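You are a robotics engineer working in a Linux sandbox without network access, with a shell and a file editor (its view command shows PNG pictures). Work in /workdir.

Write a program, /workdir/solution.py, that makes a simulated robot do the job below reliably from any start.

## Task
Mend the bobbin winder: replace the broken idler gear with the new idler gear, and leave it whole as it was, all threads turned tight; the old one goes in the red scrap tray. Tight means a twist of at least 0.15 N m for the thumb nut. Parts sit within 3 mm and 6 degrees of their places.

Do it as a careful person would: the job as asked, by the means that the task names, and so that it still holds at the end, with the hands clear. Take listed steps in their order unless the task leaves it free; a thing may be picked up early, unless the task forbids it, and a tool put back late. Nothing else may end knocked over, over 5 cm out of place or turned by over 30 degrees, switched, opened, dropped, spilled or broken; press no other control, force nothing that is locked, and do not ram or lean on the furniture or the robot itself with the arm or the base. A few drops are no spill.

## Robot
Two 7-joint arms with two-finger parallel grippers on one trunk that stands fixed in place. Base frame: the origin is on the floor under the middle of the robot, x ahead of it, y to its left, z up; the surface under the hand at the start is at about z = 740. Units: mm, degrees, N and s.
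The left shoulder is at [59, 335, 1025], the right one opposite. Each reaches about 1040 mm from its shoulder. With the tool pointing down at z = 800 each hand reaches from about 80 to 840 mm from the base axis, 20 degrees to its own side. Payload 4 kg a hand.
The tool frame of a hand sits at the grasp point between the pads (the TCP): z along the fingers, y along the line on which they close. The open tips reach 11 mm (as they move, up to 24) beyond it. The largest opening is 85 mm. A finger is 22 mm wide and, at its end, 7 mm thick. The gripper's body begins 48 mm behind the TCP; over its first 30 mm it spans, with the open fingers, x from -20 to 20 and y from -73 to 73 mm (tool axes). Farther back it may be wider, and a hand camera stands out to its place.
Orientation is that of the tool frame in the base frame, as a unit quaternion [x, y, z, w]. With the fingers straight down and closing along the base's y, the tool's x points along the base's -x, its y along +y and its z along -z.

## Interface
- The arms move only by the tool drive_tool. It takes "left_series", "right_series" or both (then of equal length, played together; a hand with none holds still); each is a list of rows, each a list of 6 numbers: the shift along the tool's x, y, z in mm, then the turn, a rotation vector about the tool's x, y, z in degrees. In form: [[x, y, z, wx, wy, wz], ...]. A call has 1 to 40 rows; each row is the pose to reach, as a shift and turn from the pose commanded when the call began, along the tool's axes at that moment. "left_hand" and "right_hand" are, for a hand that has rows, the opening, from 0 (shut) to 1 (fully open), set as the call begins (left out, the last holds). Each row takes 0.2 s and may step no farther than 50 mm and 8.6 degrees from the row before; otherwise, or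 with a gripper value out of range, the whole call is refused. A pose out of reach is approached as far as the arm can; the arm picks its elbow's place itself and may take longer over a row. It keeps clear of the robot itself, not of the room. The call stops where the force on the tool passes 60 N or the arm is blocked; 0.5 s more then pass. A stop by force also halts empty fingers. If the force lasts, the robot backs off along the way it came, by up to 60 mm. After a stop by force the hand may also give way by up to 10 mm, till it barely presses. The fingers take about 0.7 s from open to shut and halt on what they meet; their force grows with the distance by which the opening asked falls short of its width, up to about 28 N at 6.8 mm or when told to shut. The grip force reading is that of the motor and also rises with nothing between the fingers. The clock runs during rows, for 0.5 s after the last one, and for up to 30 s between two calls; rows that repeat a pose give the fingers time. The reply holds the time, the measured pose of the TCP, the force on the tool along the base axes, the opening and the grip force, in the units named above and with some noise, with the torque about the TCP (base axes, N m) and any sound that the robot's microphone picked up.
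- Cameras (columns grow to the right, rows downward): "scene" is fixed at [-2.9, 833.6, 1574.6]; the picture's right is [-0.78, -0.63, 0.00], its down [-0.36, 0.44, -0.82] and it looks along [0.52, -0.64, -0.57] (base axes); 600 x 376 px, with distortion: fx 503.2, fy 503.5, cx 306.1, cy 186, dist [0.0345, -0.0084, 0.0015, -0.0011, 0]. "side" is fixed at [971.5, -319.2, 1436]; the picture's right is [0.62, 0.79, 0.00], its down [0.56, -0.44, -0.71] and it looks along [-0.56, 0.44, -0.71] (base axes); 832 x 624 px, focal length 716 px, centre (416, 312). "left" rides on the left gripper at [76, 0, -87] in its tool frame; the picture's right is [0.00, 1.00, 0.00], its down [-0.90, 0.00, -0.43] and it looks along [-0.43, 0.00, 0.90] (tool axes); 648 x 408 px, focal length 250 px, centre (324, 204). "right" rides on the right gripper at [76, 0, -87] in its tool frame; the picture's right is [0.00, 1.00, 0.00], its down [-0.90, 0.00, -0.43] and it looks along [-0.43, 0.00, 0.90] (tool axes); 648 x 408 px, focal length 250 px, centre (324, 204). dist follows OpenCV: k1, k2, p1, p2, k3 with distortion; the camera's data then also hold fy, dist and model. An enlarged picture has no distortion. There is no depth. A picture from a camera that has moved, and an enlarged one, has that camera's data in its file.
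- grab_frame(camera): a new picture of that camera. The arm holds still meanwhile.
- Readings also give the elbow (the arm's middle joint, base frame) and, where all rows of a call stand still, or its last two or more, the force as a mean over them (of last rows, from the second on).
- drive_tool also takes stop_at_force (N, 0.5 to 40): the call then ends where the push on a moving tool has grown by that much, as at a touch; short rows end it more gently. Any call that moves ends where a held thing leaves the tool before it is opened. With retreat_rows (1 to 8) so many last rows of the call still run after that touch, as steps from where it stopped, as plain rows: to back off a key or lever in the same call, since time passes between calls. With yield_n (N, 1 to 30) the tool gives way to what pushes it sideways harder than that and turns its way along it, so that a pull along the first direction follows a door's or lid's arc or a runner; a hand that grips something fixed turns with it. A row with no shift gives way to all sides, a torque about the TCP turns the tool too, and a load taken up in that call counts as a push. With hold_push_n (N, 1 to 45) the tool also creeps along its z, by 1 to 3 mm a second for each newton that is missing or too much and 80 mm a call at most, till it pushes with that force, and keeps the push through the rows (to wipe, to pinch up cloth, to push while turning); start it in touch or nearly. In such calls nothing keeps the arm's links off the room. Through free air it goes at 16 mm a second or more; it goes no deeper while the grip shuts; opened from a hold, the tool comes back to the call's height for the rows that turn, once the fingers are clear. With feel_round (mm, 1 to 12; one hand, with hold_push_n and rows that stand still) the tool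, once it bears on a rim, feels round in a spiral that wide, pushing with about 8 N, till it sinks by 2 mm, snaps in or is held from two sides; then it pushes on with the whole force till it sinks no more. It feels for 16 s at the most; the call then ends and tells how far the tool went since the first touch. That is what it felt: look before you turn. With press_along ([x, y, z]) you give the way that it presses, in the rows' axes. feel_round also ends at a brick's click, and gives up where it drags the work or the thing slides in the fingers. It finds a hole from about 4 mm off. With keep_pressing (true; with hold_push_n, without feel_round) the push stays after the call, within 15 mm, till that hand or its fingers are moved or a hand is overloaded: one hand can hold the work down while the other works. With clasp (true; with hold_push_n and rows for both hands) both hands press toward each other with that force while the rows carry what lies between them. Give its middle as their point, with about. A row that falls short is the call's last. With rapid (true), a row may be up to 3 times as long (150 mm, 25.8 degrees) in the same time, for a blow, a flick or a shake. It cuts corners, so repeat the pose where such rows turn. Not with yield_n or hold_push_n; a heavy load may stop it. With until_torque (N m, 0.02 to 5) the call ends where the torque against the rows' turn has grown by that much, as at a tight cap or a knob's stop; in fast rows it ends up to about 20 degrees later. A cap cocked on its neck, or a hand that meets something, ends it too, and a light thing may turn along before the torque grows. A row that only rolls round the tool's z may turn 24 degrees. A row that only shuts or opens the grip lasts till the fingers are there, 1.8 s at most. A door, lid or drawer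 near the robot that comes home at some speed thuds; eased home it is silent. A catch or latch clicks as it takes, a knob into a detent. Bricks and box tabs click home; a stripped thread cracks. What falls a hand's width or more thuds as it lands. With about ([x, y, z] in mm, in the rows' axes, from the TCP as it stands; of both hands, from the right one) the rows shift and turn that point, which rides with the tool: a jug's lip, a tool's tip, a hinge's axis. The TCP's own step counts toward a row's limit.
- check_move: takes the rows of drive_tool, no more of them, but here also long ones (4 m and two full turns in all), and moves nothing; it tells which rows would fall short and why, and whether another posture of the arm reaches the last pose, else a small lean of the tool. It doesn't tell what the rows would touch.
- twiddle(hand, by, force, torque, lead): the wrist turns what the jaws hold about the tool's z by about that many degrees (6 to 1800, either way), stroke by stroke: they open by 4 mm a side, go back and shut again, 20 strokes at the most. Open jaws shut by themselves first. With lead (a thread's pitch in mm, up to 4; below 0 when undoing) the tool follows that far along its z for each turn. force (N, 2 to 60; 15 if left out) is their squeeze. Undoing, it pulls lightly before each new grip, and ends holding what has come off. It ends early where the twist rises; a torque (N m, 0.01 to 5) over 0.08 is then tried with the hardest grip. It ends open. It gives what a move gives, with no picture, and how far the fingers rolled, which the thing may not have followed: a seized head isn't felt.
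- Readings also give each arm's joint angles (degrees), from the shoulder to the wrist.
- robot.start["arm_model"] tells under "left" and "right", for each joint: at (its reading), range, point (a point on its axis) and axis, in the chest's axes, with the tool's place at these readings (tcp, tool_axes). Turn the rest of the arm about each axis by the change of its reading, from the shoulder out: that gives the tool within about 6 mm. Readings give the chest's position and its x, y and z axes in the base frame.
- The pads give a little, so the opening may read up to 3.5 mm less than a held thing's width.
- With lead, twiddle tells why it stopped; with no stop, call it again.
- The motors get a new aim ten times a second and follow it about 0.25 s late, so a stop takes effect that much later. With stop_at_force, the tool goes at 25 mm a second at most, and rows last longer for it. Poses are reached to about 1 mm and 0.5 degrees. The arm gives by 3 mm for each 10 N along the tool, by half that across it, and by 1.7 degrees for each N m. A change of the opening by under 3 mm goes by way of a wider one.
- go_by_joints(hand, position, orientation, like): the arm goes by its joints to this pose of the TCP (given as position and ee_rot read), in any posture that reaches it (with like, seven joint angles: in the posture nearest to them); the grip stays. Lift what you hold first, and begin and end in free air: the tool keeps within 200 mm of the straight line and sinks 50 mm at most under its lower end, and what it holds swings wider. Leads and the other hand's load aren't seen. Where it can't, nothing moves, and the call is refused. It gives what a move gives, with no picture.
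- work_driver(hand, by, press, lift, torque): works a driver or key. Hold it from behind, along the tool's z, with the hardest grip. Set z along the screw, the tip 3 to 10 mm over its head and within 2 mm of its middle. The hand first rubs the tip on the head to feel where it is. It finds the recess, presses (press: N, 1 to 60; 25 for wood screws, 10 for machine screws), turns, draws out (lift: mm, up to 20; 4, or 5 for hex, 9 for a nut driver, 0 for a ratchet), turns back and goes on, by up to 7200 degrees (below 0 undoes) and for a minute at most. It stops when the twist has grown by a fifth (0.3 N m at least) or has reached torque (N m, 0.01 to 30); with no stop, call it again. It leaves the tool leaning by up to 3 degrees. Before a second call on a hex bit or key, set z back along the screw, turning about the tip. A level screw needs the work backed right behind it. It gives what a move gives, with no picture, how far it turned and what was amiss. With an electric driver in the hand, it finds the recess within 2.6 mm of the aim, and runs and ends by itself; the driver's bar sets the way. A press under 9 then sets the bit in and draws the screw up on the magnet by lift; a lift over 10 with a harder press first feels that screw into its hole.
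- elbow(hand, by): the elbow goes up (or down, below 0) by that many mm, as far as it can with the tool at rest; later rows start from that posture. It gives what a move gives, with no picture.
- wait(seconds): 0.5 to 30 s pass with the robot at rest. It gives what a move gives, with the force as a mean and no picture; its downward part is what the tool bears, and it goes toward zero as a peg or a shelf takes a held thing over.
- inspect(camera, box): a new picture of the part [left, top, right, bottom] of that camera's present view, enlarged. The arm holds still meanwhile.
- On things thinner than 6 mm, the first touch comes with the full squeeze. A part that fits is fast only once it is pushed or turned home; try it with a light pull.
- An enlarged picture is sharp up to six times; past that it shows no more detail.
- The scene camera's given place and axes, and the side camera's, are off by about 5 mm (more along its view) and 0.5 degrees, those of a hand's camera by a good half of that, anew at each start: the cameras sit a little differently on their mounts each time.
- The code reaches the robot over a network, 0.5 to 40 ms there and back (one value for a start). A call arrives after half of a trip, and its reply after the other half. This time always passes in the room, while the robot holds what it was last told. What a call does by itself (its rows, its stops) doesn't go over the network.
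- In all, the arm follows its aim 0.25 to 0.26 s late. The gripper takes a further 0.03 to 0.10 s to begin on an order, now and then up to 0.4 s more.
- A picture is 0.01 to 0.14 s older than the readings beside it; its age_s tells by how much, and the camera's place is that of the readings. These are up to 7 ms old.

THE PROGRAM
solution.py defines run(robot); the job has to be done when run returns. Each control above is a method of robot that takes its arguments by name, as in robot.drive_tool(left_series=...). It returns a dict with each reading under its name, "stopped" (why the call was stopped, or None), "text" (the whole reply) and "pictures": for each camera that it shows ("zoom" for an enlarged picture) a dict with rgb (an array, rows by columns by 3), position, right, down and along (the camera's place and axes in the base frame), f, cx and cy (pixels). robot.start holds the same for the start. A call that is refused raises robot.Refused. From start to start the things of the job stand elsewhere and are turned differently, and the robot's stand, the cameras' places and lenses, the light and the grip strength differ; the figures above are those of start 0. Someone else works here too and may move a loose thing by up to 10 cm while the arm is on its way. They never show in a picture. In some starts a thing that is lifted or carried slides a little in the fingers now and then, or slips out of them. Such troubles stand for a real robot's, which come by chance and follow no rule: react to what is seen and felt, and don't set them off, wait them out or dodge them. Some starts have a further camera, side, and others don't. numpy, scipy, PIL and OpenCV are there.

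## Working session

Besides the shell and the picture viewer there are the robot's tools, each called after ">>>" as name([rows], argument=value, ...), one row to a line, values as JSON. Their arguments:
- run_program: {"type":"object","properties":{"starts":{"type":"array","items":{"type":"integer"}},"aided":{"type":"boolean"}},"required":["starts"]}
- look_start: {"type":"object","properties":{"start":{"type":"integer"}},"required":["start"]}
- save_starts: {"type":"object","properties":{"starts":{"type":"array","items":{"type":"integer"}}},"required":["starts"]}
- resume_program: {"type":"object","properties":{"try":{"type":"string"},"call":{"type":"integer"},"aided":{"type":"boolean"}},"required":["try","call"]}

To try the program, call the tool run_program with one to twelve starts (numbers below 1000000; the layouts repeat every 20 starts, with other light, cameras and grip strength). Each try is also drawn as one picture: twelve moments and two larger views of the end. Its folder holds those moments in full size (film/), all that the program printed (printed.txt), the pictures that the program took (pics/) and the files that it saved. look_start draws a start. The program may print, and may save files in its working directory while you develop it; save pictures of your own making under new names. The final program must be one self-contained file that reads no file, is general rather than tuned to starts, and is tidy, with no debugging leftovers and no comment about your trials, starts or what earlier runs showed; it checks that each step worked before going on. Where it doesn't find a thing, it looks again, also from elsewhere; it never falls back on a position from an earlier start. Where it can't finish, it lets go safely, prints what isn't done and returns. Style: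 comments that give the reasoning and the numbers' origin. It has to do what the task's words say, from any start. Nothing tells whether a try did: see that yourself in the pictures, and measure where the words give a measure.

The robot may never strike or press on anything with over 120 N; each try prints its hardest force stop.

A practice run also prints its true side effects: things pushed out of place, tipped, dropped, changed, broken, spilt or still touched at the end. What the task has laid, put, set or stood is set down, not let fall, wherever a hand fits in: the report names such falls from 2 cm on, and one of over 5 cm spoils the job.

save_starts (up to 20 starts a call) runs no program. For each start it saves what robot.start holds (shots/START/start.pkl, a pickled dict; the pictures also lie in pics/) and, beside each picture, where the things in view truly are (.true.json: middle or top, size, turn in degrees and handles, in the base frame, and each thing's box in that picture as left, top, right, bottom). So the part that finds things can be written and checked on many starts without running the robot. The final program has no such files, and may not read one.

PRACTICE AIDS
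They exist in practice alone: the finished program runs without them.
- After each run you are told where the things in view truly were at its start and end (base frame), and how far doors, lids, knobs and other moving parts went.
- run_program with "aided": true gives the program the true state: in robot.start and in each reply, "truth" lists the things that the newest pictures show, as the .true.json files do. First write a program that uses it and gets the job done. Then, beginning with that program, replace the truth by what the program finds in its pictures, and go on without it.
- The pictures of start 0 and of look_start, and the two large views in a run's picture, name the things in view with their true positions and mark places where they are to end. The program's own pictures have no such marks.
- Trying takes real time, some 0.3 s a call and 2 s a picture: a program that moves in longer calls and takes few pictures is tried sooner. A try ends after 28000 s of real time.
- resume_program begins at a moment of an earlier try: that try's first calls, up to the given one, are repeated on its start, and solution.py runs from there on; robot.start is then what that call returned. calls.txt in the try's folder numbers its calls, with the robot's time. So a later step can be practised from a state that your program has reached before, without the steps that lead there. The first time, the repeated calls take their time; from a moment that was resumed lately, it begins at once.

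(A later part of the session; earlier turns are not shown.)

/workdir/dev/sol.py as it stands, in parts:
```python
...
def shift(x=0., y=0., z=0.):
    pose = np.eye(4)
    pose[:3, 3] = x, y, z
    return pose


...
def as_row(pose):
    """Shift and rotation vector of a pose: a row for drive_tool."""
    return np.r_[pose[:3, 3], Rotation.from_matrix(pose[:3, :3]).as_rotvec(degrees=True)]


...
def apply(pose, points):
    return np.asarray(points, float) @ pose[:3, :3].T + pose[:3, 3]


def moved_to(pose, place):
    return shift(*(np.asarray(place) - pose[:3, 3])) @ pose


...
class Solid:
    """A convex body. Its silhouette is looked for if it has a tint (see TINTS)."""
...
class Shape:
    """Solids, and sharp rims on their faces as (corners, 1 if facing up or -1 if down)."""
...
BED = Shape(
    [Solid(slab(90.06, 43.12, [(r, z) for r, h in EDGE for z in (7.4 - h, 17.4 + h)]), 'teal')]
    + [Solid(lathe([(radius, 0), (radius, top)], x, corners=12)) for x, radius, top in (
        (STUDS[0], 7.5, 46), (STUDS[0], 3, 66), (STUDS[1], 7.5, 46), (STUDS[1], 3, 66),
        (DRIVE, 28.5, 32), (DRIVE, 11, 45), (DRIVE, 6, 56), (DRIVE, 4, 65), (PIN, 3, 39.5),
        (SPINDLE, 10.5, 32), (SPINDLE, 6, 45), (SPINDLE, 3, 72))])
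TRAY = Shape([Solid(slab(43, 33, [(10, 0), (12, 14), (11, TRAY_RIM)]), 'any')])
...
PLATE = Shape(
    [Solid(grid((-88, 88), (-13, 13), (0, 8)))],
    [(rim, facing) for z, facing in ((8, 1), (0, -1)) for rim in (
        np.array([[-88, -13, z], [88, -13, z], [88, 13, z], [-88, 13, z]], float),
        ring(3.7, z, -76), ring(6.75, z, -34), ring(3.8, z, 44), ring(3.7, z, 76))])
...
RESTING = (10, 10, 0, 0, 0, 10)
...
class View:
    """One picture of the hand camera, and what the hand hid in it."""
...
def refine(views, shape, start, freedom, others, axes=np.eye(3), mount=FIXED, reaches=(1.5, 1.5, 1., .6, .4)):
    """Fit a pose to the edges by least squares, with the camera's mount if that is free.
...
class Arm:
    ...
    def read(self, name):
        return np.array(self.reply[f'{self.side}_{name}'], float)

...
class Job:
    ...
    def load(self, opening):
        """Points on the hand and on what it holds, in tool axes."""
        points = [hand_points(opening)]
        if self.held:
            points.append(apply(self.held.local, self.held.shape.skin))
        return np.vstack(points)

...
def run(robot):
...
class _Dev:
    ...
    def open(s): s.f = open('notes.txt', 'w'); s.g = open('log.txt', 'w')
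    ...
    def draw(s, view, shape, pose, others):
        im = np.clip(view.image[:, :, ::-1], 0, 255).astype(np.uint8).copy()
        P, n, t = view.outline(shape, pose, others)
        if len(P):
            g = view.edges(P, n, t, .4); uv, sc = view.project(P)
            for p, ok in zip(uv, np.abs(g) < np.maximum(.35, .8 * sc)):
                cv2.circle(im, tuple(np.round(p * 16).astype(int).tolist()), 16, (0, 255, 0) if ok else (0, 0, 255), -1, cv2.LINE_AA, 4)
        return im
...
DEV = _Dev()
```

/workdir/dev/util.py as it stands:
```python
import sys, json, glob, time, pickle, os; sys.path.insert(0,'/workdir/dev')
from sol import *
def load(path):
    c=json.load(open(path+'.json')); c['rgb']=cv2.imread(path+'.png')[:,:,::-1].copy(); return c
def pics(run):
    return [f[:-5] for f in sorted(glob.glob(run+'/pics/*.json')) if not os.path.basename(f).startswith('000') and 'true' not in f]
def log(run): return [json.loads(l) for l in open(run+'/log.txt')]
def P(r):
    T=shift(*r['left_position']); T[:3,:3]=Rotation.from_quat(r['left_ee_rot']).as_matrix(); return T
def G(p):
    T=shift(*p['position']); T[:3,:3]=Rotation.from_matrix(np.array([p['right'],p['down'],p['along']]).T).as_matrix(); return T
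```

```bash
cd /workdir; grep -v -E '>|snug|screw|undo|travel|chose' runs/032_start210/notes.txt | head -110 | cut -c1-250
```

```text
0 0 STEP find the things
1 3.8 unwound right [329.4, -420.3, 1130.3] [-27.8, -3.9, -7.9, 94.7, -0.7, 89.2, 110.1]
2 5.5 unwound left [399.6, 129.5, 1110.1] [2.0, 14.3, -37.7, 81.3, 8.8, 87.3, 140.7]
5 5.5    fit 1 BED+ pic 3 (459.1 139.8 742.4 | 88.6 t0.0) score 0.58 d [27.37, 6.19, 2.43]
5 5.5    brass 0.3799999952316284 0.0
6 5.5    fit 2 TRAY pic 4 (474.1 -55.4 740.7 | 76.3 t0.0) score 0.87 d [-1.2, 0.71, 0.7]
7 5.5    fit 3 TRAY pic 5 (415.0 421.0 743.8 | 91.4 t0.0) score 0.85 d [-2.81, -2.1, 3.84]
8 5.5    fit 4 GEAR pic 6 (477.7 301.1 740.6 | 4.1 t0.0) score 0.96 d [1.15, 0.85, 0.61]
8 5.5 survey [('winder', '(459.1 139.8 740.0 | -91.4 t0.0)'), ('red tray', '(474.1 -55.4 740.0 | 76.3 t0.0)'), ('blue dish', '(415.0 421.0 740.0 | 91.4 t0.0)'), ('new gear', '(477.7 301.1 740.0 | 4.1 t0.0)')] front 368.95
8 5.5       truth [('bobbin winder bed', [459.0, 139.0, 773.0], -91.0, 0, [740.0, 806.0]), ('idler gear', [478.0, 299.0, 751.0], 107.0, 0, [740.0, 762.0]), ('broken idler gear', [459.0, 126.0, 773.0], -91.0, 0, [762.0, 784.0]), ('scrap tray', [476.0,
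10 12.9 table 740.21
16 20.1 calibrated 3 (459.1 140.9 740.2 | -91.4 t0.0) share 0.83 mount [-0.82, 0.16, 6.63, 0.14, 0.08, 0.04]
19 24.5    fit 5 TRAY pic 11 (475.0 -52.7 739.7 | 76.3 t0.0) score 0.88 d [-0.01, 0.36, -0.49]
20 24.5    fit 6 TRAY pic 12 (416.5 418.2 739.9 | 91.4 t0.0) score 0.86 d [-1.41, -1.4, -0.32]
21 24.5    fit 7 GEAR pic 13 (477.9 299.3 739.6 | 4.1 t0.0) score 0.96 d [1.96, 0.97, -0.58]
21 24.5 survey [('winder', '(459.1 140.9 740.2 | -91.4 t0.0)'), ('red tray', '(475.0 -52.7 740.2 | 76.3 t0.0)'), ('blue dish', '(416.5 418.2 740.2 | 91.4 t0.0)'), ('new gear', '(477.9 299.3 740.2 | 4.1 t0.0)')] front 370.49
21 24.5       truth [('bobbin winder bed', [459.0, 139.0, 773.0], -91.0, 0, [740.0, 806.0]), ('idler gear', [478.0, 299.0, 751.0], 107.0, 0, [740.0, 762.0]), ('broken idler gear', [459.0, 126.0, 773.0], -91.0, 0, [762.0, 784.0]), ('scrap tray', [476.
21 24.5 STEP take off the crank
23 28.6    fit 8 BED+ pic 14 (458.4 141.2 740.2 | -91.4 t0.0) score 0.59 d [-0.67, 0.24, -0.0]
24 28.6    fit 9 CRANK pic 15 (459.2 175.0 794.4 | -91.2 t0.0) score 0.90 d [-0.08, -1.2, -1.82]
24 28.6   take crank (459.2 175.0 794.4 | -91.2 t0.0) 
24 28.6       truth [('bobbin winder bed', [459.0, 139.0, 773.0], -91.0, 0, [740.0, 806.0]), ('crank', [443.0, 175.0, 820.0], -91.0, 0, [796.0, 843.0])]
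25 31.5    settled 0 [0.18, 0.02, 0.09, 0.34, -0.0, -0.1]
26 32.7   gripped 22.0 37.9 [0.3, -3.2, 1.2]
27 32.7    fit 10 CRANK pic 16 (459.1 175.5 794.2 | -91.6 t0.1) score 0.80 d [-0.29, -0.05, -0.0]
27 32.7    gripped at crank share 0.8 change [-0.33, -0.05, -0.0, 0.0, 0.06, 0.39] local (-0.3 -0.0 31.2 | -89.7 t179.8)
27 32.7       truth [('crank', [443.0, 175.0, 820.0], -91.0, 0, [796.0, 843.0])]
29 36.7    park off rest 0.0 slant 31.52 failed 0
31 42.1    fit 11 CRANK pic 17 (400.5 275.3 763.3 | 178.9 t33.4) score 0.89 d [0.68, -0.18, -0.45]
31 42.1    in hand crank moved 0.8 before 0.85 share 0.89 change [0.26, -0.18, -0.46, -0.03, 1.75, -0.26]
31 42.1       truth [('crank', [401.0, 303.0, 776.0], 179.0, 32, [741.0, 810.0])]
32 45.4    lowered [0.12, 1.04, -1.94]
34 47.8    fit 12 CRANK pic 18 (400.1 277.5 745.6 | 178.8 t31.7) score 0.84 d [-0.21, 0.06, -0.0]
34 47.8   set down crank (400.1 277.5 745.6 | 178.8 t31.7)
34 47.8       truth [('crank', [401.0, 304.0, 757.0], 179.0, 32, [723.0, 792.0])]
34 47.8 STEP take off the first nut
36 51.5    fit 13 BED+ pic 19 (458.4 140.0 740.2 | -91.4 t0.0) score 0.57 d [0.01, -1.15, -0.0]
37 51.5    fit 14 NUT pic 20 (460.4 216.9 792.4 | -92.1 t0.0) score 0.73 d [0.03, -0.08, -1.76]
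37 51.5   take thumb nut (460.4 216.9 792.4 | -92.1 t0.0) 
37 51.5       truth [('bobbin winder bed', [459.0, 139.0, 773.0], -91.0, 0, [740.0, 806.0]), ('thumb nut', [461.0, 216.0, 802.0], -91.0, 0, [794.0, 810.0]), ('thumb nut', [458.0, 64.0, 802.0], -91.0, 0, [794.0, 810.0])]
42 59.1    settled 2 [0.43, -0.34, -0.72, 0.02, 0.26, 0.47]
95 168.3   gripped 23.3 37.7 [-0.4, -0.1, 0.0]
96 168.3    fit 15 NUT pic 21 (460.0 216.9 803.7 | -91.1 t0.0) score 0.84 d [-0.58, -0.27, 0.02]
96 168.3    gripped at thumb nut share 0.84 change [-0.59, -0.27, 0.02, -0.0, 0.02, -0.33] local (-0.2 -0.3 25.4 | -135.6 t179.8)
96 168.3       truth [('thumb nut', [459.0, 217.0, 812.0], 102.0, 1, [804.0, 820.0]), ('thumb nut', [458.0, 65.0, 802.0], -91.0, 0, [794.0, 810.0])]
97 170.0    park off rest 0.0 slant 0.17 failed 0
99 173.9    fit 16 NUT pic 22 (518.4 377.7 754.5 | -91.1 t0.3) score 0.96 d [-0.79, 0.02, 1.04]
99 173.9    in hand thumb nut moved 0.2 before 0.83 share 0.96 change [-0.84, 0.02, 1.04, -0.01, 0.31, 0.03]
99 173.9       truth [('thumb nut', [519.0, 377.0, 764.0], 102.0, 1, [756.0, 772.0]), ('thumb nut', [458.0, 65.0, 802.0], -91.0, 0, [794.0, 810.0])]
100 176.6    lowered [0.18, -0.35, -1.07]
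102 178.9    fit 17 NUT pic 23 (520.7 376.1 740.2 | -86.9 t0.0) score 0.76 d [0.15, 0.06, -0.0]
102 178.9   set down thumb nut (520.7 376.1 740.2 | -86.9 t0.0)
102 178.9       truth [('thumb nut', [520.0, 376.0, 748.0], 102.0, 0, [740.0, 756.0]), ('thumb nut', [458.0, 65.0, 802.0], -91.0, 0, [794.0, 810.0])]
102 178.9 STEP take off the second nut
104 181.6    fit 18 BED+ pic 24 (458.3 140.4 740.2 | -91.0 t0.0) score 0.55 d [-0.15, 0.42, -0.0]
105 181.6    fit 19 NUT pic 25 (457.0 65.3 792.6 | -89.9 t0.0) score 0.75 d [0.0, -0.14, -1.6]
105 181.6   take thumb nut (457.0 65.3 792.6 | -89.9 t0.0) 
105 181.6       truth [('bobbin winder bed', [459.0, 140.0, 773.0], -91.0, 0, [740.0, 806.0]), ('thumb nut', [520.0, 376.0, 748.0], 102.0, 0, [740.0, 756.0]), ('thumb nut', [458.0, 65.0, 802.0], -91.0, 0, [794.0, 810.0])]
108 187.6    settled 1 [0.19, 0.02, 0.8, -0.04, 0.11, 0.06]
161 299.8   gripped 23.9 37.9 [0.0, 0.1, -0.9]
162 299.8    fit 20 NUT pic 26 (457.0 64.9 804.4 | -90.4 t0.0) score 0.81 d [0.18, -0.23, 0.03]
162 299.8    gripped at thumb nut share 0.81 change [0.17, -0.23, 0.03, 0.0, 0.02, -0.62] local (0.1 -0.2 25.3 | -135.6 t179.7)
162 299.8       truth [('thumb nut', [520.0, 376.0, 748.0], 102.0, 0, [740.0, 756.0]), ('thumb nut', [457.0, 65.0, 813.0], 94.0, 1, [804.0, 821.0])]
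163 301.4    park off rest 0.0 slant 0.25 failed 0
165 306.4    fit 21 NUT pic 27 (558.2 64.7 752.6 | 149.9 t1.4) score 0.96 d [-0.94, 0.02, 1.5]
165 306.4    in hand thumb nut moved 0.35 before 0.76 share 0.96 change [-1.09, 0.02, 1.5, 0.03, 1.2, -0.02]
165 306.4       truth [('thumb nut', [520.0, 376.0, 748.0], 102.0, 0, [740.0, 756.0]), ('thumb nut', [558.0, 64.0, 762.0], -26.0, 1, [754.0, 771.0])]
166 309.3    lowered [-0.31, 0.52, -0.8]
168 311.6    fit 22 NUT pic 28 (556.8 64.5 740.2 | 146.3 t0.0) score 0.86 d [0.19, -0.04, -0.0]
168 311.6   set down thumb nut (556.8 64.5 740.2 | 146.3 t0.0)
168 311.6       truth [('thumb nut', [520.0, 376.0, 748.0], 102.0, 0, [740.0, 756.0]), ('thumb nut', [557.0, 65.0, 748.0], -26.0, 0, [740.0, 756.0])]
168 311.6 STEP take off the bridge plate
170 313.9    fit 23 BED+ pic 29 (457.7 141.1 740.2 | -91.3 t0.0) score 0.60 d [-0.65, 0.64, -0.0]
171 313.9    fit 24 PLATE pic 30 (458.3 141.8 784.1 | -91.5 t0.0) score 0.99 d [0.58, -0.27, -2.09]
171 313.9   take bridge plate (458.3 141.8 784.1 | -91.5 t0.0) 
171 313.9       truth [('bobbin winder bed', [458.0, 140.0, 773.0], -91.0, 0, [740.0, 806.0]), ('bridge plate', [458.0, 141.0, 790.0], -91.0, 0, [786.0, 794.0])]
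172 316.6    settled 0 [0.38, -0.02, -0.19, -0.24, 0.08, 0.02]
173 317.7   gripped 25.5 37.3 [-0.5, 0.4, 1.5]
174 317.7    fit 25 PLATE pic 31 (457.6 142.1 784.0 | -91.4 t0.0) score 0.92 d [0.09, -0.12, -0.07]
174 317.7    gripped at bridge plate share 0.92 change [0.08, -0.12, -0.07, -0.0, 0.02, -0.08] local (0.9 -0.1 17.6 | -179.9 t179.9)
174 317.7       truth [('bridge plate', [458.0, 141.0, 790.0], -91.0, 0, [786.0, 794.0])]
177 325.1    fit 26 TRAY pic 32 (414.8 420.7 740.2 | 89.2 t0.0) score 0.61 d [-1.71, 2.55, 0.0]
179 326.8    fit 27 PLATE pic 33 (414.7 419.8 778.5 | -58.6 t0.6) score 0.99 d [0.03, 0.08, 3.87]
179 326.8    in hand bridge plate moved 3.62 before 0.36 share 0.99 change [0.03, 0.08, 3.87, 0.0, -0.29, -0.1]
179 326.8       truth [('bridge plate', [415.0, 418.0, 785.0], -59.0, 1, [780.0, 790.0])]
179 326.8 TROUBLE the bridge plate has slid in the fingers
179 326.8       truth [('bridge plate', [415.0, 418.0, 785.0], -59.0, 1, [780.0, 790.0])]
181 328.5    fit 28 TRAY pic 34 (416.9 421.6 740.2 | 91.8 t0.0) score 0.83 d [2.07, 0.85, -0.0]
183 330.0    fit 29 PLATE pic 35 (417.1 421.7 782.4 | -45.9 t0.1) score 0.99 d [0.04, -0.02, 0.02]
183 330.0    in hand bridge plate moved 0.07 before 0.99 share 0.99 change [0.04, -0.02, 0.02, 0.0, -0.01, -0.02]
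183 330.0       truth [('bridge plate', [418.0, 421.0, 789.0], -46.0, 0, [784.0, 793.0])]
184 334.0    lowered [-0.21, -0.16, -2.29]
186 336.4    fit 30 PLATE pic 36 (416.7 421.3 756.2 | -45.9 t0.0) score 0.84 d [-0.0, -0.09, -0.0]
186 336.4   set down bridge plate (416.7 421.3 756.2 | -45.9 t0.0)
186 336.4       truth [('bridge plate', [417.0, 420.0, 760.0], -46.0, 0, [756.0, 764.0])]
186 336.4 STEP put the broken gear in the tray
187 339.3       aim error [3.05, 0.88, 1.35]
188 339.3    fit 31 BED+ pic 37 (457.7 140.9 740.2 | -91.3 t0.0) score 0.57 d [0.02, -0.15, -0.0]
189 339.3    fit 32 GEAR pic 38 (458.0 128.0 759.7 | -91.4 t0.0) score 0.84 d [0.61, 0.04, -2.53]
189 339.3   take broken gear (458.0 128.0 759.7 | -91.4 t0.0) 
189 339.3       truth [('bobbin winder bed', [458.0, 140.0, 773.0], -91.0, 0, [740.0, 806.0]), ('drive gear', [459.0, 174.0, 784.0], -91.0, 0, [762.0, 805.0]), ('spindle gear', [457.0, 97.0, 787.0], -91.0, 0, [762.0, 812.0]), ('idler gear', [478.0, 2
190 342.2    settled 0 [0.07, 0.33, 0.82, 0.0, 0.16, 0.18]
191 343.5   gripped 21.9 37.3 [-0.3, 0.1, 1.5]
192 343.5    fit 33 GEAR pic 39 (457.7 128.3 759.7 | -91.6 t0.0) score 0.84 d [-0.3, -0.15, -0.0]
192 343.5    gripped at broken gear share 0.84 change [-0.32, -0.16, -0.0, -0.01, 0.03, 0.15] local (-0.2 -0.1 38.4 | -179.6 t179.8)
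192 343.5       truth [('drive gear', [459.0, 174.0, 784.0], -91.0, 0, [762.0, 805.0]), ('spindle gear', [457.0, 97.0, 787.0], -91.0, 0, [762.0, 812.0]), ('idler gear', [478.0, 299.0, 751.0], 107.0, 0, [740.0, 762.0]), ('broken idler gear', [458.0, 1
195 350.2    fit 34 TRAY pic 40 (475.5 -54.5 740.2 | 76.9 t0.0) score 0.74 d [0.52, -1.76, -0.0]
197 351.9    fit 35 GEAR pic 41 (475.2 -54.3 761.5 | -89.9 t1.0) score 0.89 d [0.26, 0.02, -0.26]
197 351.9    in hand broken gear moved 0.21 before 0.88 share 0.89 change [0.03, -0.0, -0.26, -0.07, 0.63, -0.04]
197 351.9       truth [('drive gear', [459.0, 174.0, 784.0], -91.0, 0, [762.0, 805.0]), ('spindle gear', [457.0, 97.0, 787.0], -91.0, 0, [762.0, 812.0]), ('idler gear', [478.0, 299.0, 751.0], 107.0, 0, [740.0, 762.0]), ('broken idler gear', [475.0, -
```

```bash
cd /workdir; cat dev/t19.py; echo ------; cat dev/t18.py; echo -----; cat > dev/t22.py <<'E'
import glob,re,sys
for d in sorted(glob.glob('runs/0[123]*')):
    try: L=open(d+'/notes.txt').read().split('\n')
    except: continue
    cal=[l for l in L if 'calibrated' in l]
    if not cal: continue
    z=eval(cal[-1].split('mount')[1])[2]
    out=[];step=''
    got={}
    for i,l in enumerate(L):
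        if 'STEP' in l: step=l.split('STEP')[1]
        if ' take ' in l and 'STEP' not in l and ('take off' in step or 'broken' in step) and step not in got:
            f=[x for x in L[max(0,i-3):i] if ' fit ' in x]
            if f: got[step]=(eval(f[-1].split(' d ')[1])[2], f[0].split('score')[1][:5])
    if len(got)>=4 and int(d[5:8])>=15: print(d[5:],'z %.1f'%z,[v[0] for v in got.values()],[v[1].strip() for v in got.values()])
E
python3 dev/t22.py
```

```text
"""bed check with a wide search, from true and displaced guesses"""
import sys; sys.path.insert(0,'/workdir/dev')
from util import *
import sol
from multiprocessing import Pool
SH=os.environ['SH'].split()
class Cam: pass
def one(run):
    out=[]; F=pickle.load(open(run+'/fits.pkl','rb')); PP=pics(run); rnd=np.random.default_rng(1)
    for i,f in enumerate(F):
        if f['shape'] not in SH or f['freedom']!=RESTING: continue
        cam=Cam(); cam.error,cam.gains=f['error'],f['gains']
        v=View(load(PP[f['k']-1]),cam,f['opening'])
        shape=getattr(sol,f['shape']) if '+' not in f['shape'] else Shape(TRAY.solids+[Solid(p) for p in f['riders']]); wide=np.clip(shape.radius/4,6,24); others=[(getattr(sol,a) if '+' not in a else TRAY,b) for a,b in f['others']]
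        res=[]
        for off in (0,1):
            g=f['guesses'][0]
            if off: a=rnd.uniform(0,6.28); g=shift(.8*wide*np.cos(a),.8*wide*np.sin(a))@moved_to(turn(z=rnd.uniform(-6,6))@g,g[:3,3])
            for slack in (6,wide):
                t=time.time(); sh=grid(span(slack,slack/11),span(slack,slack/11),(0,))
                p,s=locate(v,shape,Bed('a','b').twists(g),sh,RESTING,others)
                res.append((s,apart(p,f['best'][0]),apart(p,g)))
        out.append((run[-12:],i+1,f['best'][1],res))
    return out
if __name__=='__main__':
    runs=[r for p in sys.argv[1:] for r in sorted(glob.glob(f'/workdir/runs/{p}*')) if os.path.exists(r+'/fits.pkl')]
    R=sum(Pool(4).map(one,runs),[]); print(len(R))
    A=np.array([res for *_,res in R]); S=np.array([s for _,_,s,_ in R])
    print('same narrow',(A[:,0,1]<.1).sum(),'same wide',(A[:,1,1]<.4).sum())
    for k in (2,3): print('displaced',k,'right',(A[:,k,1]<1).sum(),'wrong accepted',((A[:,k,1]>1)&(A[:,k,0]>.5)).sum(),'their shares',np.sort(A[:,k,0][A[:,k,1]>1])[::-1][:12].round(2))
    for r,i,s,res in R:
        if res[1][1]>.4 or res[3][1]>.6: print(r,i,'%.2f'%s,[('%.2f %.1f %.1f'%x) for x in res])
------
"""bed check with a wide search, from true and displaced guesses"""
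import sys; sys.path.insert(0,'/workdir/dev')
from util import *
import sol
from multiprocessing import Pool
class Cam: pass
def one(run):
    out=[]; F=pickle.load(open(run+'/fits.pkl','rb')); PP=pics(run); rnd=np.random.default_rng(1)
    for i,f in enumerate(F):
        if f['shape']!='BED+' or f['freedom']!=RESTING: continue
        cam=Cam(); cam.error,cam.gains=f['error'],f['gains']
        v=View(load(PP[f['k']-1]),cam,f['opening'])
        shape=Shape(BED.solids+[Solid(p) for p in f['riders']]); others=[(getattr(sol,a) if '+' not in a else TRAY,b) for a,b in f['others']]
        res=[]
        for off in (0,1):
            g=f['guesses'][0]
            if off: a=rnd.uniform(0,6.28); g=g@shift(20*np.cos(a),20*np.sin(a))@turn(z=rnd.uniform(-8,8))
            for slack in (6,24):
                t=time.time(); sh=grid(span(slack,slack/11),span(slack,slack/11),(0,))
                p,s=locate(v,shape,Bed('a','b').twists(g),sh,RESTING,others)
                res.append((s,apart(p,f['best'][0]),apart(p,g)))
        out.append((run[-12:],i+1,f['best'][1],res))
    return out
if __name__=='__main__':
    runs=[r for p in sys.argv[1:] for r in sorted(glob.glob(f'/workdir/runs/{p}*')) if os.path.exists(r+'/fits.pkl')]
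    R=sum(Pool(4).map(one,runs),[]); print(len(R))
    A=np.array([res for *_,res in R]); S=np.array([s for _,_,s,_ in R])
    print('same narrow',(A[:,0,1]<.1).sum(),'same wide',(A[:,1,1]<.4).sum())
    for k in (2,3): print('displaced',k,'right',(A[:,k,1]<1).sum(),'wrong accepted',((A[:,k,1]>1)&(A[:,k,0]>.5)).sum(),'their shares',np.sort(A[:,k,0][A[:,k,1]>1])[::-1][:12].round(2))
    for r,i,s,res in R:
        if res[1][1]>.4 or res[3][1]>.6: print(r,i,'%.2f'%s,[('%.2f %.1f %.1f'%x) for x in res])
-----
015_start120 z -0.8 [-0.63, -0.2, -0.59, -0.62, -0.56] ['0.80', '0.95', '0.83', '0.91', '0.85']
015_start121 z -1.0 [-0.3, -0.96, -0.57, -0.09, -0.07] ['0.98', '0.84', '0.97', '0.98', '0.94']
015_start122 z -1.0 [-0.31, -0.38, -0.27, -0.25, -0.43] ['0.97', '0.93', '0.90', '0.98', '0.97']
015_start124 z -1.6 [-0.51, -0.34, -0.32, -0.1, -0.22] ['0.96', '0.95', '0.98', '0.94', '0.96']
015_start125 z -6.3 [0.15, -0.16, -0.47, 0.17, -0.2] ['1.00', '0.99', '0.99', '0.95', '0.97']
015_start126 z 4.7 [-1.12, -1.36, -1.34, -0.31, -1.44] ['0.80', '0.79', '0.77', '0.82', '0.68']
015_start127 z 2.0 [-0.38, -0.12, -0.52, -0.61, -0.17] ['0.86', '0.86', '0.98', '0.97', '0.97']
015_start128 z 2.8 [-0.38, -0.27, -0.63, -0.02, -0.15] ['0.94', '0.94', '0.64', '0.93', '0.89']
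015_start129 z 1.3 [-0.28, -0.53, -0.39, 0.1, -0.34] ['0.99', '0.99', '0.97', '0.97', '0.95']
015_start130 z 5.7 [-1.09, -1.26, -0.9, -1.15, -1.3] ['0.66', '0.85', '0.76', '0.83', '0.77']
015_start131 z -0.1 [-0.2, -0.04, 0.02, -0.19, 0.0] ['0.94', '0.96', '0.99', '0.99', '0.97']
017_start144 z 6.1 [-0.53, -0.46, -0.65, 0.04, -0.1] ['0.87', '0.85', '0.85', '0.97', '0.85']
017_start145 z 6.5 [-0.42, -0.28, -0.41, 0.99, -0.49] ['0.86', '0.93', '0.98', '0.94', '0.89']
017_start147 z 2.9 [-0.25, -0.24, -0.05, -0.12, -0.03] ['0.90', '0.82', '0.97', '1.00', '0.95']
019_start107 z -3.6 [-0.24, -0.08, -0.16, 0.13, -0.1] ['0.98', '0.95', '0.97', '0.96', '0.91']
019_start109 z 3.7 [-0.35, -0.68, -0.6, 0.52, 0.1] ['0.97', '0.97', '0.99', '0.96', '0.94']
019_start123 z 3.2 [-0.63, -0.44, -0.61, 0.29, -0.5] ['0.80', '0.98', '0.85', '0.96', '0.98']
019_start136 z 4.5 [-0.16, -0.46, -0.39, -0.24, -0.7] ['1.00', '0.99', '0.98', '0.97', '0.94']
023_start165 z -4.8 [-0.5, -0.32, -0.4, 0.46, -0.52] ['0.94', '0.98', '0.79', '0.94', '0.86']
023_start167 z 10.3 [-0.22, -0.24, -0.23, -0.58, -0.21] ['0.88', '0.84', '0.99', '0.98', '0.96']
023_start168 z 2.3 [-0.53, -0.49, -0.32, 0.23, -0.25] ['0.82', '0.87', '0.94', '0.93', '0.87']
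023_start169 z 4.8 [-0.07, -0.65, -1.13, 0.31, 0.05] ['0.98', '0.99', '0.96', '0.99', '0.95']
023_start170 z 6.2 [-0.47, -0.46, -0.49, 0.21, -0.68] ['0.98', '0.98', '0.86', '0.94', '0.94']
026_start156 z -0.0 [-0.47, -0.48, -0.52, -0.44, -0.44] ['0.94', '0.84', '0.90', '0.94', '0.91']
026_start166 z 1.2 [-0.63, -0.75, -1.16, -0.14, -0.98] ['0.86', '0.88', '0.79', '0.96', '0.87']
026_start171 z 1.5 [-0.6, -0.82, -0.62, -0.4, -0.76] ['0.84', '0.77', '0.96', '0.98', '0.88']
026_start172 z 2.2 [-0.16, -0.65, -0.92, 0.0, 0.02] ['0.97', '0.86', '0.98', '0.96', '0.97']
028_start114 z 5.0 [-0.68, -0.65, -0.35, -0.52, -0.2] ['0.87', '0.88', '0.81', '0.98', '0.94']
028_start157 z -2.4 [-0.32, -0.14, -0.23, -0.44, -0.34] ['0.94', '0.94', '0.91', '0.97', '0.95']
028_start158 z -0.8 [-0.36, -0.38, -0.19, 0.58, -0.28] ['0.99', '0.99', '0.86', '0.94', '0.95']
032_start210 z 6.6 [-1.82, -1.76, -1.6, -2.09, -2.53] ['0.59', '0.57', '0.55', '0.60', '0.57']
```

View /workdir/runs/032_start210/fit023.jpg

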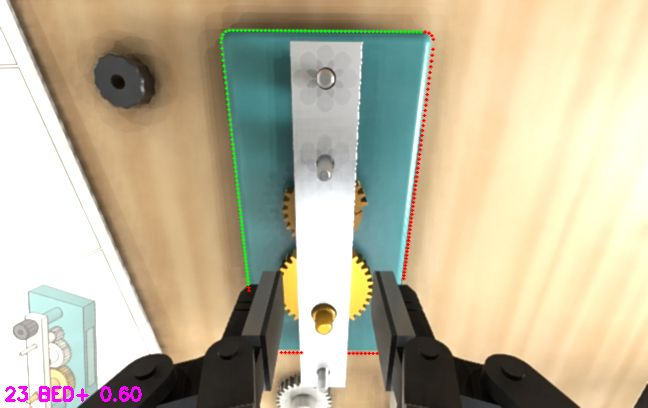

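```bash
cd /workdir; cat dev/util.py | head -40; grep -n "^BED\|^PLATE\|ROUGH_PLATE" -A4 src/a_shapes.py | head -50; cat > dev/t23.py <<'E'
"""calibration variants, judged by heights on pins"""
import sys; sys.path.insert(0,'/workdir/dev')
from util import *
import sol
from multiprocessing import Pool
class Cam: pass
def oth(f): return [(getattr(sol,a) if '+' not in a else TRAY,b) for a,b in f['others']]
def one(run):
    F=pickle.load(open(run+'/fits.pkl','rb')); PP=pics(run)
    beds=[i for i,f in enumerate(F) if f['shape']=='BED+' and f['freedom']==RESTING]
    pairs=[(i,i+1) for i in beds if i+1<len(F) and F[i+1]['freedom']==(.3,.3,5,0,0,5)][:5]
    if len(pairs)<5: return None
    first=[i for i,f in enumerate(F) if np.abs(f['error']-np.eye(4)).max()>0][0]
    k0=F[first-1]['k']; k1=F[first]['k']
    ks=list(range(k0+1,k1-1))
    if not 2<=len(ks)<=3: return None
    f0=F[beds[0]]; out=[]
    rough=Shape(BED.solids+[Solid(p) for p in f0['riders']])
    fine=Shape(rough.solids,[(apply(shift(-1,0,46),PLATE.rims[0][0]),1)])
    for variant in range(4):
        cam=Cam(); cam.error,cam.gains=f0['error'].copy(),f0['gains']
        views=[View(load(PP[k-1]),cam,85) for k in ks]
        close=View(load(PP[f0['k']-1]),cam,f0['opening'])
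        pose=f0['guesses'][0]; share=0
        if variant==1: pose,share=refine(views+[close],fine,pose,RESTING,oth(f0),mount=(3,3,3,.3,.3,.3),reaches=(2,1.5,1,.6,.4))
        if variant==2: pose,share=refine([close],fine,pose,RESTING,oth(f0),mount=(0,0,3,0,0,0),reaches=(2,1.5,1,.6,.4))
        if variant==3: pose,share=refine(views+[close]*3,fine,pose,RESTING,oth(f0),mount=(3,3,3,.3,.3,.3),reaches=(2,1.5,1,.6,.4))
        hs=[];ss=[]
        for i,j in pairs:
            f,g=F[i],F[j]
            v=View(load(PP[f['k']-1]),cam,f['opening'])
            b,s=refine([v],Shape(BED.solids+[Solid(p) for p in f['riders']]),f['best'][0],RESTING,oth(f))
            seat=b@inv(f['best'][0])@g['guesses'][0]
            v=View(load(PP[g['k']-1]),cam,g['opening'])
            p,_=refine([v],getattr(sol,g['shape']),seat@inv(g['guesses'][0])@moved_to(g['best'][0],g['guesses'][0][:3,3]),(.3,.3,5,0,0,5),oth(g),reaches=(2,1.5,1.5,1,.6,.4))
            hs.append(p[2,3]-seat[2,3]); ss.append(s)
        out.append((hs,ss,as_row(inv(f0['error'])@cam.error),share))
    return run[-12:],out
if __name__=='__main__':
    runs=[r for p in sys.argv[1:] for r in sorted(glob.glob(f'/workdir/runs/{p}*')) if os.path.exists(r+'/fits.pkl')]
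    R=[r for r in Pool(4).map(one,runs) if r]
    for n,o in R: print(n,' | '.join('%.1f %.2f dz%.1f s%.2f'%(np.mean(h),np.min(s),e[2],sh) for h,s,e,sh in o))
    for v in range(4):
        H=np.array([o[v][0] for _,o in R]); S=np.array([o[v][1] for _,o in R])
        print(v,H.mean(0).round(2),H.std(0).round(2),np.abs(H).max().round(2),S.mean().round(3),S.min().round(2))
E
python3 dev/t23.py 015 017 019 023 026 028 032
```

```text
import sys, json, glob, time, pickle, os; sys.path.insert(0,'/workdir/dev')
from sol import *
def load(path):
    c=json.load(open(path+'.json')); c['rgb']=cv2.imread(path+'.png')[:,:,::-1].copy(); return c
def pics(run):
    return [f[:-5] for f in sorted(glob.glob(run+'/pics/*.json')) if not os.path.basename(f).startswith('000') and 'true' not in f]
def log(run): return [json.loads(l) for l in open(run+'/log.txt')]
def P(r):
    T=shift(*r['left_position']); T[:3,:3]=Rotation.from_quat(r['left_ee_rot']).as_matrix(); return T
def G(p):
    T=shift(*p['position']); T[:3,:3]=Rotation.from_matrix(np.array([p['right'],p['down'],p['along']]).T).as_matrix(); return T
187:BED_TOP, TRAY_FLOOR, TRAY_RIM = 22., 4., 16.
188-EDGE = [(4.6 * math.cos(a), 4.6 * math.sin(a)) for a in np.radians([0, 22.5, 45, 67.5, 85])]
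189:BED = Shape(
190-    [Solid(slab(90.06, 43.12, [(r, z) for r, h in EDGE for z in (7.4 - h, 17.4 + h)]), 'teal')]
191-    + [Solid(lathe([(radius, 0), (radius, top)], x, corners=12)) for x, radius, top in (
192-        (STUDS[0], 7.5, 46), (STUDS[0], 3, 66), (STUDS[1], 7.5, 46), (STUDS[1], 3, 66),
193-        (DRIVE, 28.5, 32), (DRIVE, 11, 45), (DRIVE, 6, 56), (DRIVE, 4, 65), (PIN, 3, 39.5),
--
206:PLATE = Shape(
207-    [Solid(grid((-88, 88), (-13, 13), (0, 8)))],
208-    [(rim, facing) for z, facing in ((8, 1), (0, -1)) for rim in (
209-        np.array([[-88, -13, z], [88, -13, z], [88, 13, z], [-88, 13, z]], float),
210-        ring(3.7, z, -76), ring(6.75, z, -34), ring(3.8, z, 44), ring(3.7, z, 76))])
--
212:ROUGH_PLATE = Shape([Solid(PLATE.solids[0].points, 'any')], PLATE.rims)
213-NUT = Shape([Solid(lathe([(10.9, 2.9), (11.9, 3.9), (11.9, 15), (10.9, 16)]), 'dark'),
214-             Solid(lathe([(7.75, 0), (7.75, 2.9)], corners=16))],
215-            [(ring(3.4, 16), 1), (ring(7.75, 0), -1), (ring(3.3, 0), -1)])
216-CRANK = Shape(multiprocessing.pool.RemoteTraceback: 
"""
Traceback (most recent call last):
  File "/workdir/dev/t23.py", line 22, in one
    views=[View(load(PP[k-1]),cam,85) for k in ks]
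                     ~~^^^^^
IndexError: list index out of range
"""

The above exception was the direct cause of the following exception:

Traceback (most recent call last):
  File "/workdir/dev/t23.py", line 41, in <module>
    R=[r for r in Pool(4).map(one,runs) if r]
                  ~~~~~~~~~~~^^^^^^^^^^
IndexError: list index out of range
```

```bash
cd /workdir; df -h . | tail -1; for d in runs/0{15,17,19,23,26,28,32}*; do echo -n "$(basename $d):$(ls $d/pics 2>/dev/null| wc -l) "; done; sed -i "s/    beds=\[i for/    if len(PP)<F[-1]['k']: return None\n    beds=[i for/; s/if f\['shape'\]=='BED+' and/if f['shape']=='BED+' and/" dev/t23.py; sed -i "s/PP=pics(run)$/PP=pics(run)\n    if not F: return None/" dev/t23.py;  python3 dev/t23.py 015 017 019 023 026 028 032
```

```text
/dev/vda        252G  4.0G   78G   5% /
015_start120:0 015_start121:0 015_start122:0 015_start123:0 015_start124:0 015_start125:0 015_start126:0 015_start127:0 015_start128:0 015_start129:0 015_start130:0 015_start131:0 017_start144:342 017_start145:228 017_start146:200 017_start147:184 019_start107:186 019_start109:168 019_start123:164 019_start136:168 023_start165:220 023_start166:112 023_start167:232 023_start168:270 023_start169:252 023_start170:276 026_start156:166 026_start166:190 026_start171:168 026_start172:164 028_start114:164 028_start157:174 028_start158:164 032_start210:314 017_start144 -0.1 0.84 dz0.0 s0.00 | 0.1 0.87 dz-0.2 s0.85 | 0.4 0.97 dz-0.7 s0.99 | 0.3 0.96 dz-0.5 s0.75
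017_start145 1.1 0.84 dz-0.0 s0.00 | 1.4 0.94 dz-0.3 s0.74 | 1.6 0.71 dz-0.8 s0.98 | 1.5 0.96 dz-0.4 s0.73
017_start147 -0.1 0.82 dz0.0 s0.00 | 0.0 0.86 dz-0.2 s0.82 | 0.3 0.86 dz-0.5 s0.99 | 0.1 0.93 dz-0.3 s0.80
019_start107 -0.1 0.91 dz0.0 s0.00 | 0.1 0.96 dz-0.2 s0.73 | 0.2 0.89 dz-0.4 s0.98 | 0.1 0.97 dz-0.2 s0.69
019_start109 -0.1 0.94 dz-0.0 s0.00 | 0.0 0.93 dz-0.0 s0.81 | 0.1 0.94 dz-0.2 s0.98 | 0.2 0.94 dz-0.1 s0.78
019_start123 -0.4 0.78 dz0.0 s0.00 | -0.1 0.87 dz-0.3 s0.73 | 0.3 0.88 dz-0.9 s0.98 | 0.1 0.87 dz-0.5 s0.74
019_start136 -0.4 0.94 dz0.0 s0.00 | -0.2 0.89 dz0.0 s0.70 | -0.3 0.97 dz-0.2 s0.98 | -0.2 0.87 dz0.0 s0.71
023_start165 -0.3 0.79 dz0.0 s0.00 | 0.0 0.83 dz-0.2 s0.77 | 0.1 0.86 dz-0.5 s0.99 | 0.1 0.84 dz-0.3 s0.77
023_start167 -0.3 0.84 dz0.0 s0.00 | -0.0 0.90 dz-0.3 s0.76 | 0.2 0.90 dz-0.6 s0.98 | 0.0 0.97 dz-0.4 s0.72
023_start168 -0.3 0.82 dz0.0 s0.00 | -0.1 0.89 dz-0.2 s0.71 | 0.3 0.97 dz-0.7 s0.98 | 0.0 0.84 dz-0.3 s0.69
023_start169 -0.3 0.95 dz0.0 s0.00 | -0.3 0.95 dz0.1 s0.88 | -0.4 0.95 dz0.1 s0.99 | -0.2 0.95 dz0.2 s0.79
023_start170 -0.3 0.86 dz0.0 s0.00 | -0.1 0.87 dz-0.2 s0.73 | -0.1 0.87 dz-0.4 s0.99 | -0.1 0.87 dz-0.2 s0.73
026_start156 -0.5 0.84 dz0.0 s0.00 | -0.3 0.95 dz-0.3 s0.85 | -0.0 0.97 dz-0.6 s0.99 | -0.2 0.97 dz-0.4 s0.80
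026_start166 -0.7 0.79 dz0.0 s0.00 | -0.4 0.79 dz-0.4 s0.76 | -0.0 0.96 dz-1.0 s0.99 | -0.1 0.79 dz-0.5 s0.68
026_start171 -0.6 0.77 dz0.0 s0.00 | -0.3 0.95 dz-0.4 s0.75 | 0.0 0.94 dz-0.9 s0.98 | -0.2 0.97 dz-0.6 s0.75
026_start172 -0.3 0.86 dz-0.0 s0.00 | -0.2 0.96 dz-0.1 s0.91 | -0.0 0.97 dz-0.4 s0.98 | -0.2 0.96 dz-0.1 s0.86
028_start114 -0.5 0.81 dz0.0 s0.00 | -0.3 0.81 dz-0.2 s0.82 | -0.0 0.97 dz-0.6 s0.99 | -0.1 0.80 dz-0.3 s0.79
028_start157 -0.3 0.90 dz-0.0 s0.00 | -0.1 0.95 dz-0.2 s0.84 | 0.1 0.96 dz-0.5 s0.97 | -0.1 0.96 dz-0.4 s0.81
028_start158 -0.1 0.85 dz0.0 s0.00 | -0.0 0.95 dz-0.0 s0.91 | 0.0 0.95 dz-0.2 s0.99 | 0.1 0.95 dz-0.2 s0.87
032_start210 -2.0 0.55 dz0.0 s0.00 | -0.3 0.89 dz-1.9 s0.69 | -0.2 0.92 dz-2.3 s0.96 | -0.2 0.92 dz-1.9 s0.67
0 [-0.47 -0.52 -0.15 -0.12 -0.37] [0.36 0.34 1.42 0.64 0.64] 5.58 0.906 0.55
1 [-0.21 -0.26  0.09  0.17 -0.08] [0.12 0.19 1.4  0.47 0.41] 5.84 0.957 0.79
2 [ 0.01 -0.16  0.18  0.39  0.18] [0.13 0.24 1.44 0.41 0.43] 6.04 0.968 0.71
3 [-0.11 -0.17  0.19  0.3   0.03] [0.1  0.19 1.41 0.5  0.42] 6.01 0.963 0.79
```

```bash
cd /workdir; sed -n 1,40p runs/032_start210/notes.txt | grep -E 'chose|travel|calib' | cut -c1-150; cat > dev/t24.py <<'E'
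import sys; sys.path.insert(0,'/workdir/dev')
from util import *
import sol
class Cam: pass
run='/workdir/runs/032_start210'
F=pickle.load(open(run+'/fits.pkl','rb')); PP=pics(run)
f0=F[7]; rough=Shape(BED.solids+[Solid(p) for p in f0['riders']])
fine=Shape(rough.solids,[(apply(shift(-1,0,46),PLATE.rims[0][0]),1)])
cam=Cam(); cam.error,cam.gains=f0['error'].copy(),f0['gains']
vs=[View(load(PP[k-1]),cam,85) for k in (7,8,9)]+[View(load(PP[13]),cam,f0['opening'])]
ims=[DEV.draw(v,fine,f0['guesses'][0],[]) for v in vs]
print([ (v.f,v.pose[:3,3].round()) for v in vs])
cv2.imwrite('/tmp/c.png',np.vstack([np.hstack(ims[:2]),np.hstack(ims[2:])]))
E
python3 dev/t24.py
```

```text
8 5.5    chose (559.1 39.8 763.7 | 36.9 t180.0) margin 30
8 5.5   travel (559.1 39.8 783.7 | 36.9 t180.0) 10 top 1073.82
10 12.9    chose (467.6 145.1 882.2 | 32.1 t180.0) margin 20
10 12.9   travel (467.6 145.1 882.2 | 32.1 t180.0) 6 top 882.21
12 15.0    chose (451.2 145.9 882.2 | 142.1 t180.0) margin 20
12 15.0   travel (451.2 145.9 882.2 | 142.1 t180.0) 6 top 882.83
14 17.4    chose (456.1 130.3 882.2 | -107.9 t180.0) margin 20
14 17.4   travel (456.1 130.3 882.2 | -107.9 t180.0) 6 top 882.21
16 20.1 calibrated 3 (459.1 140.9 740.2 | -91.4 t0.0) share 0.83 mount [-0.82, 0.16, 6.63, 0.14, 0.08, 0.04]
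16 20.1   travel (400.0 130.0 1110.0 | -0.0 t180.0) 13 top 1110.0
21 24.5   travel (460.0 175.9 870.0 | 178.6 t180.0) 9 top 1083.47
29 36.7    chose (400.5 292.5 772.3 | 88.7 t148.5) margin 24
[(417.0, array([406., 104., 965.])), (404.3, array([511., 102., 964.])), (356.2, array([479., 200., 963.])), (569.2, array([534., 174., 953.]))]
```

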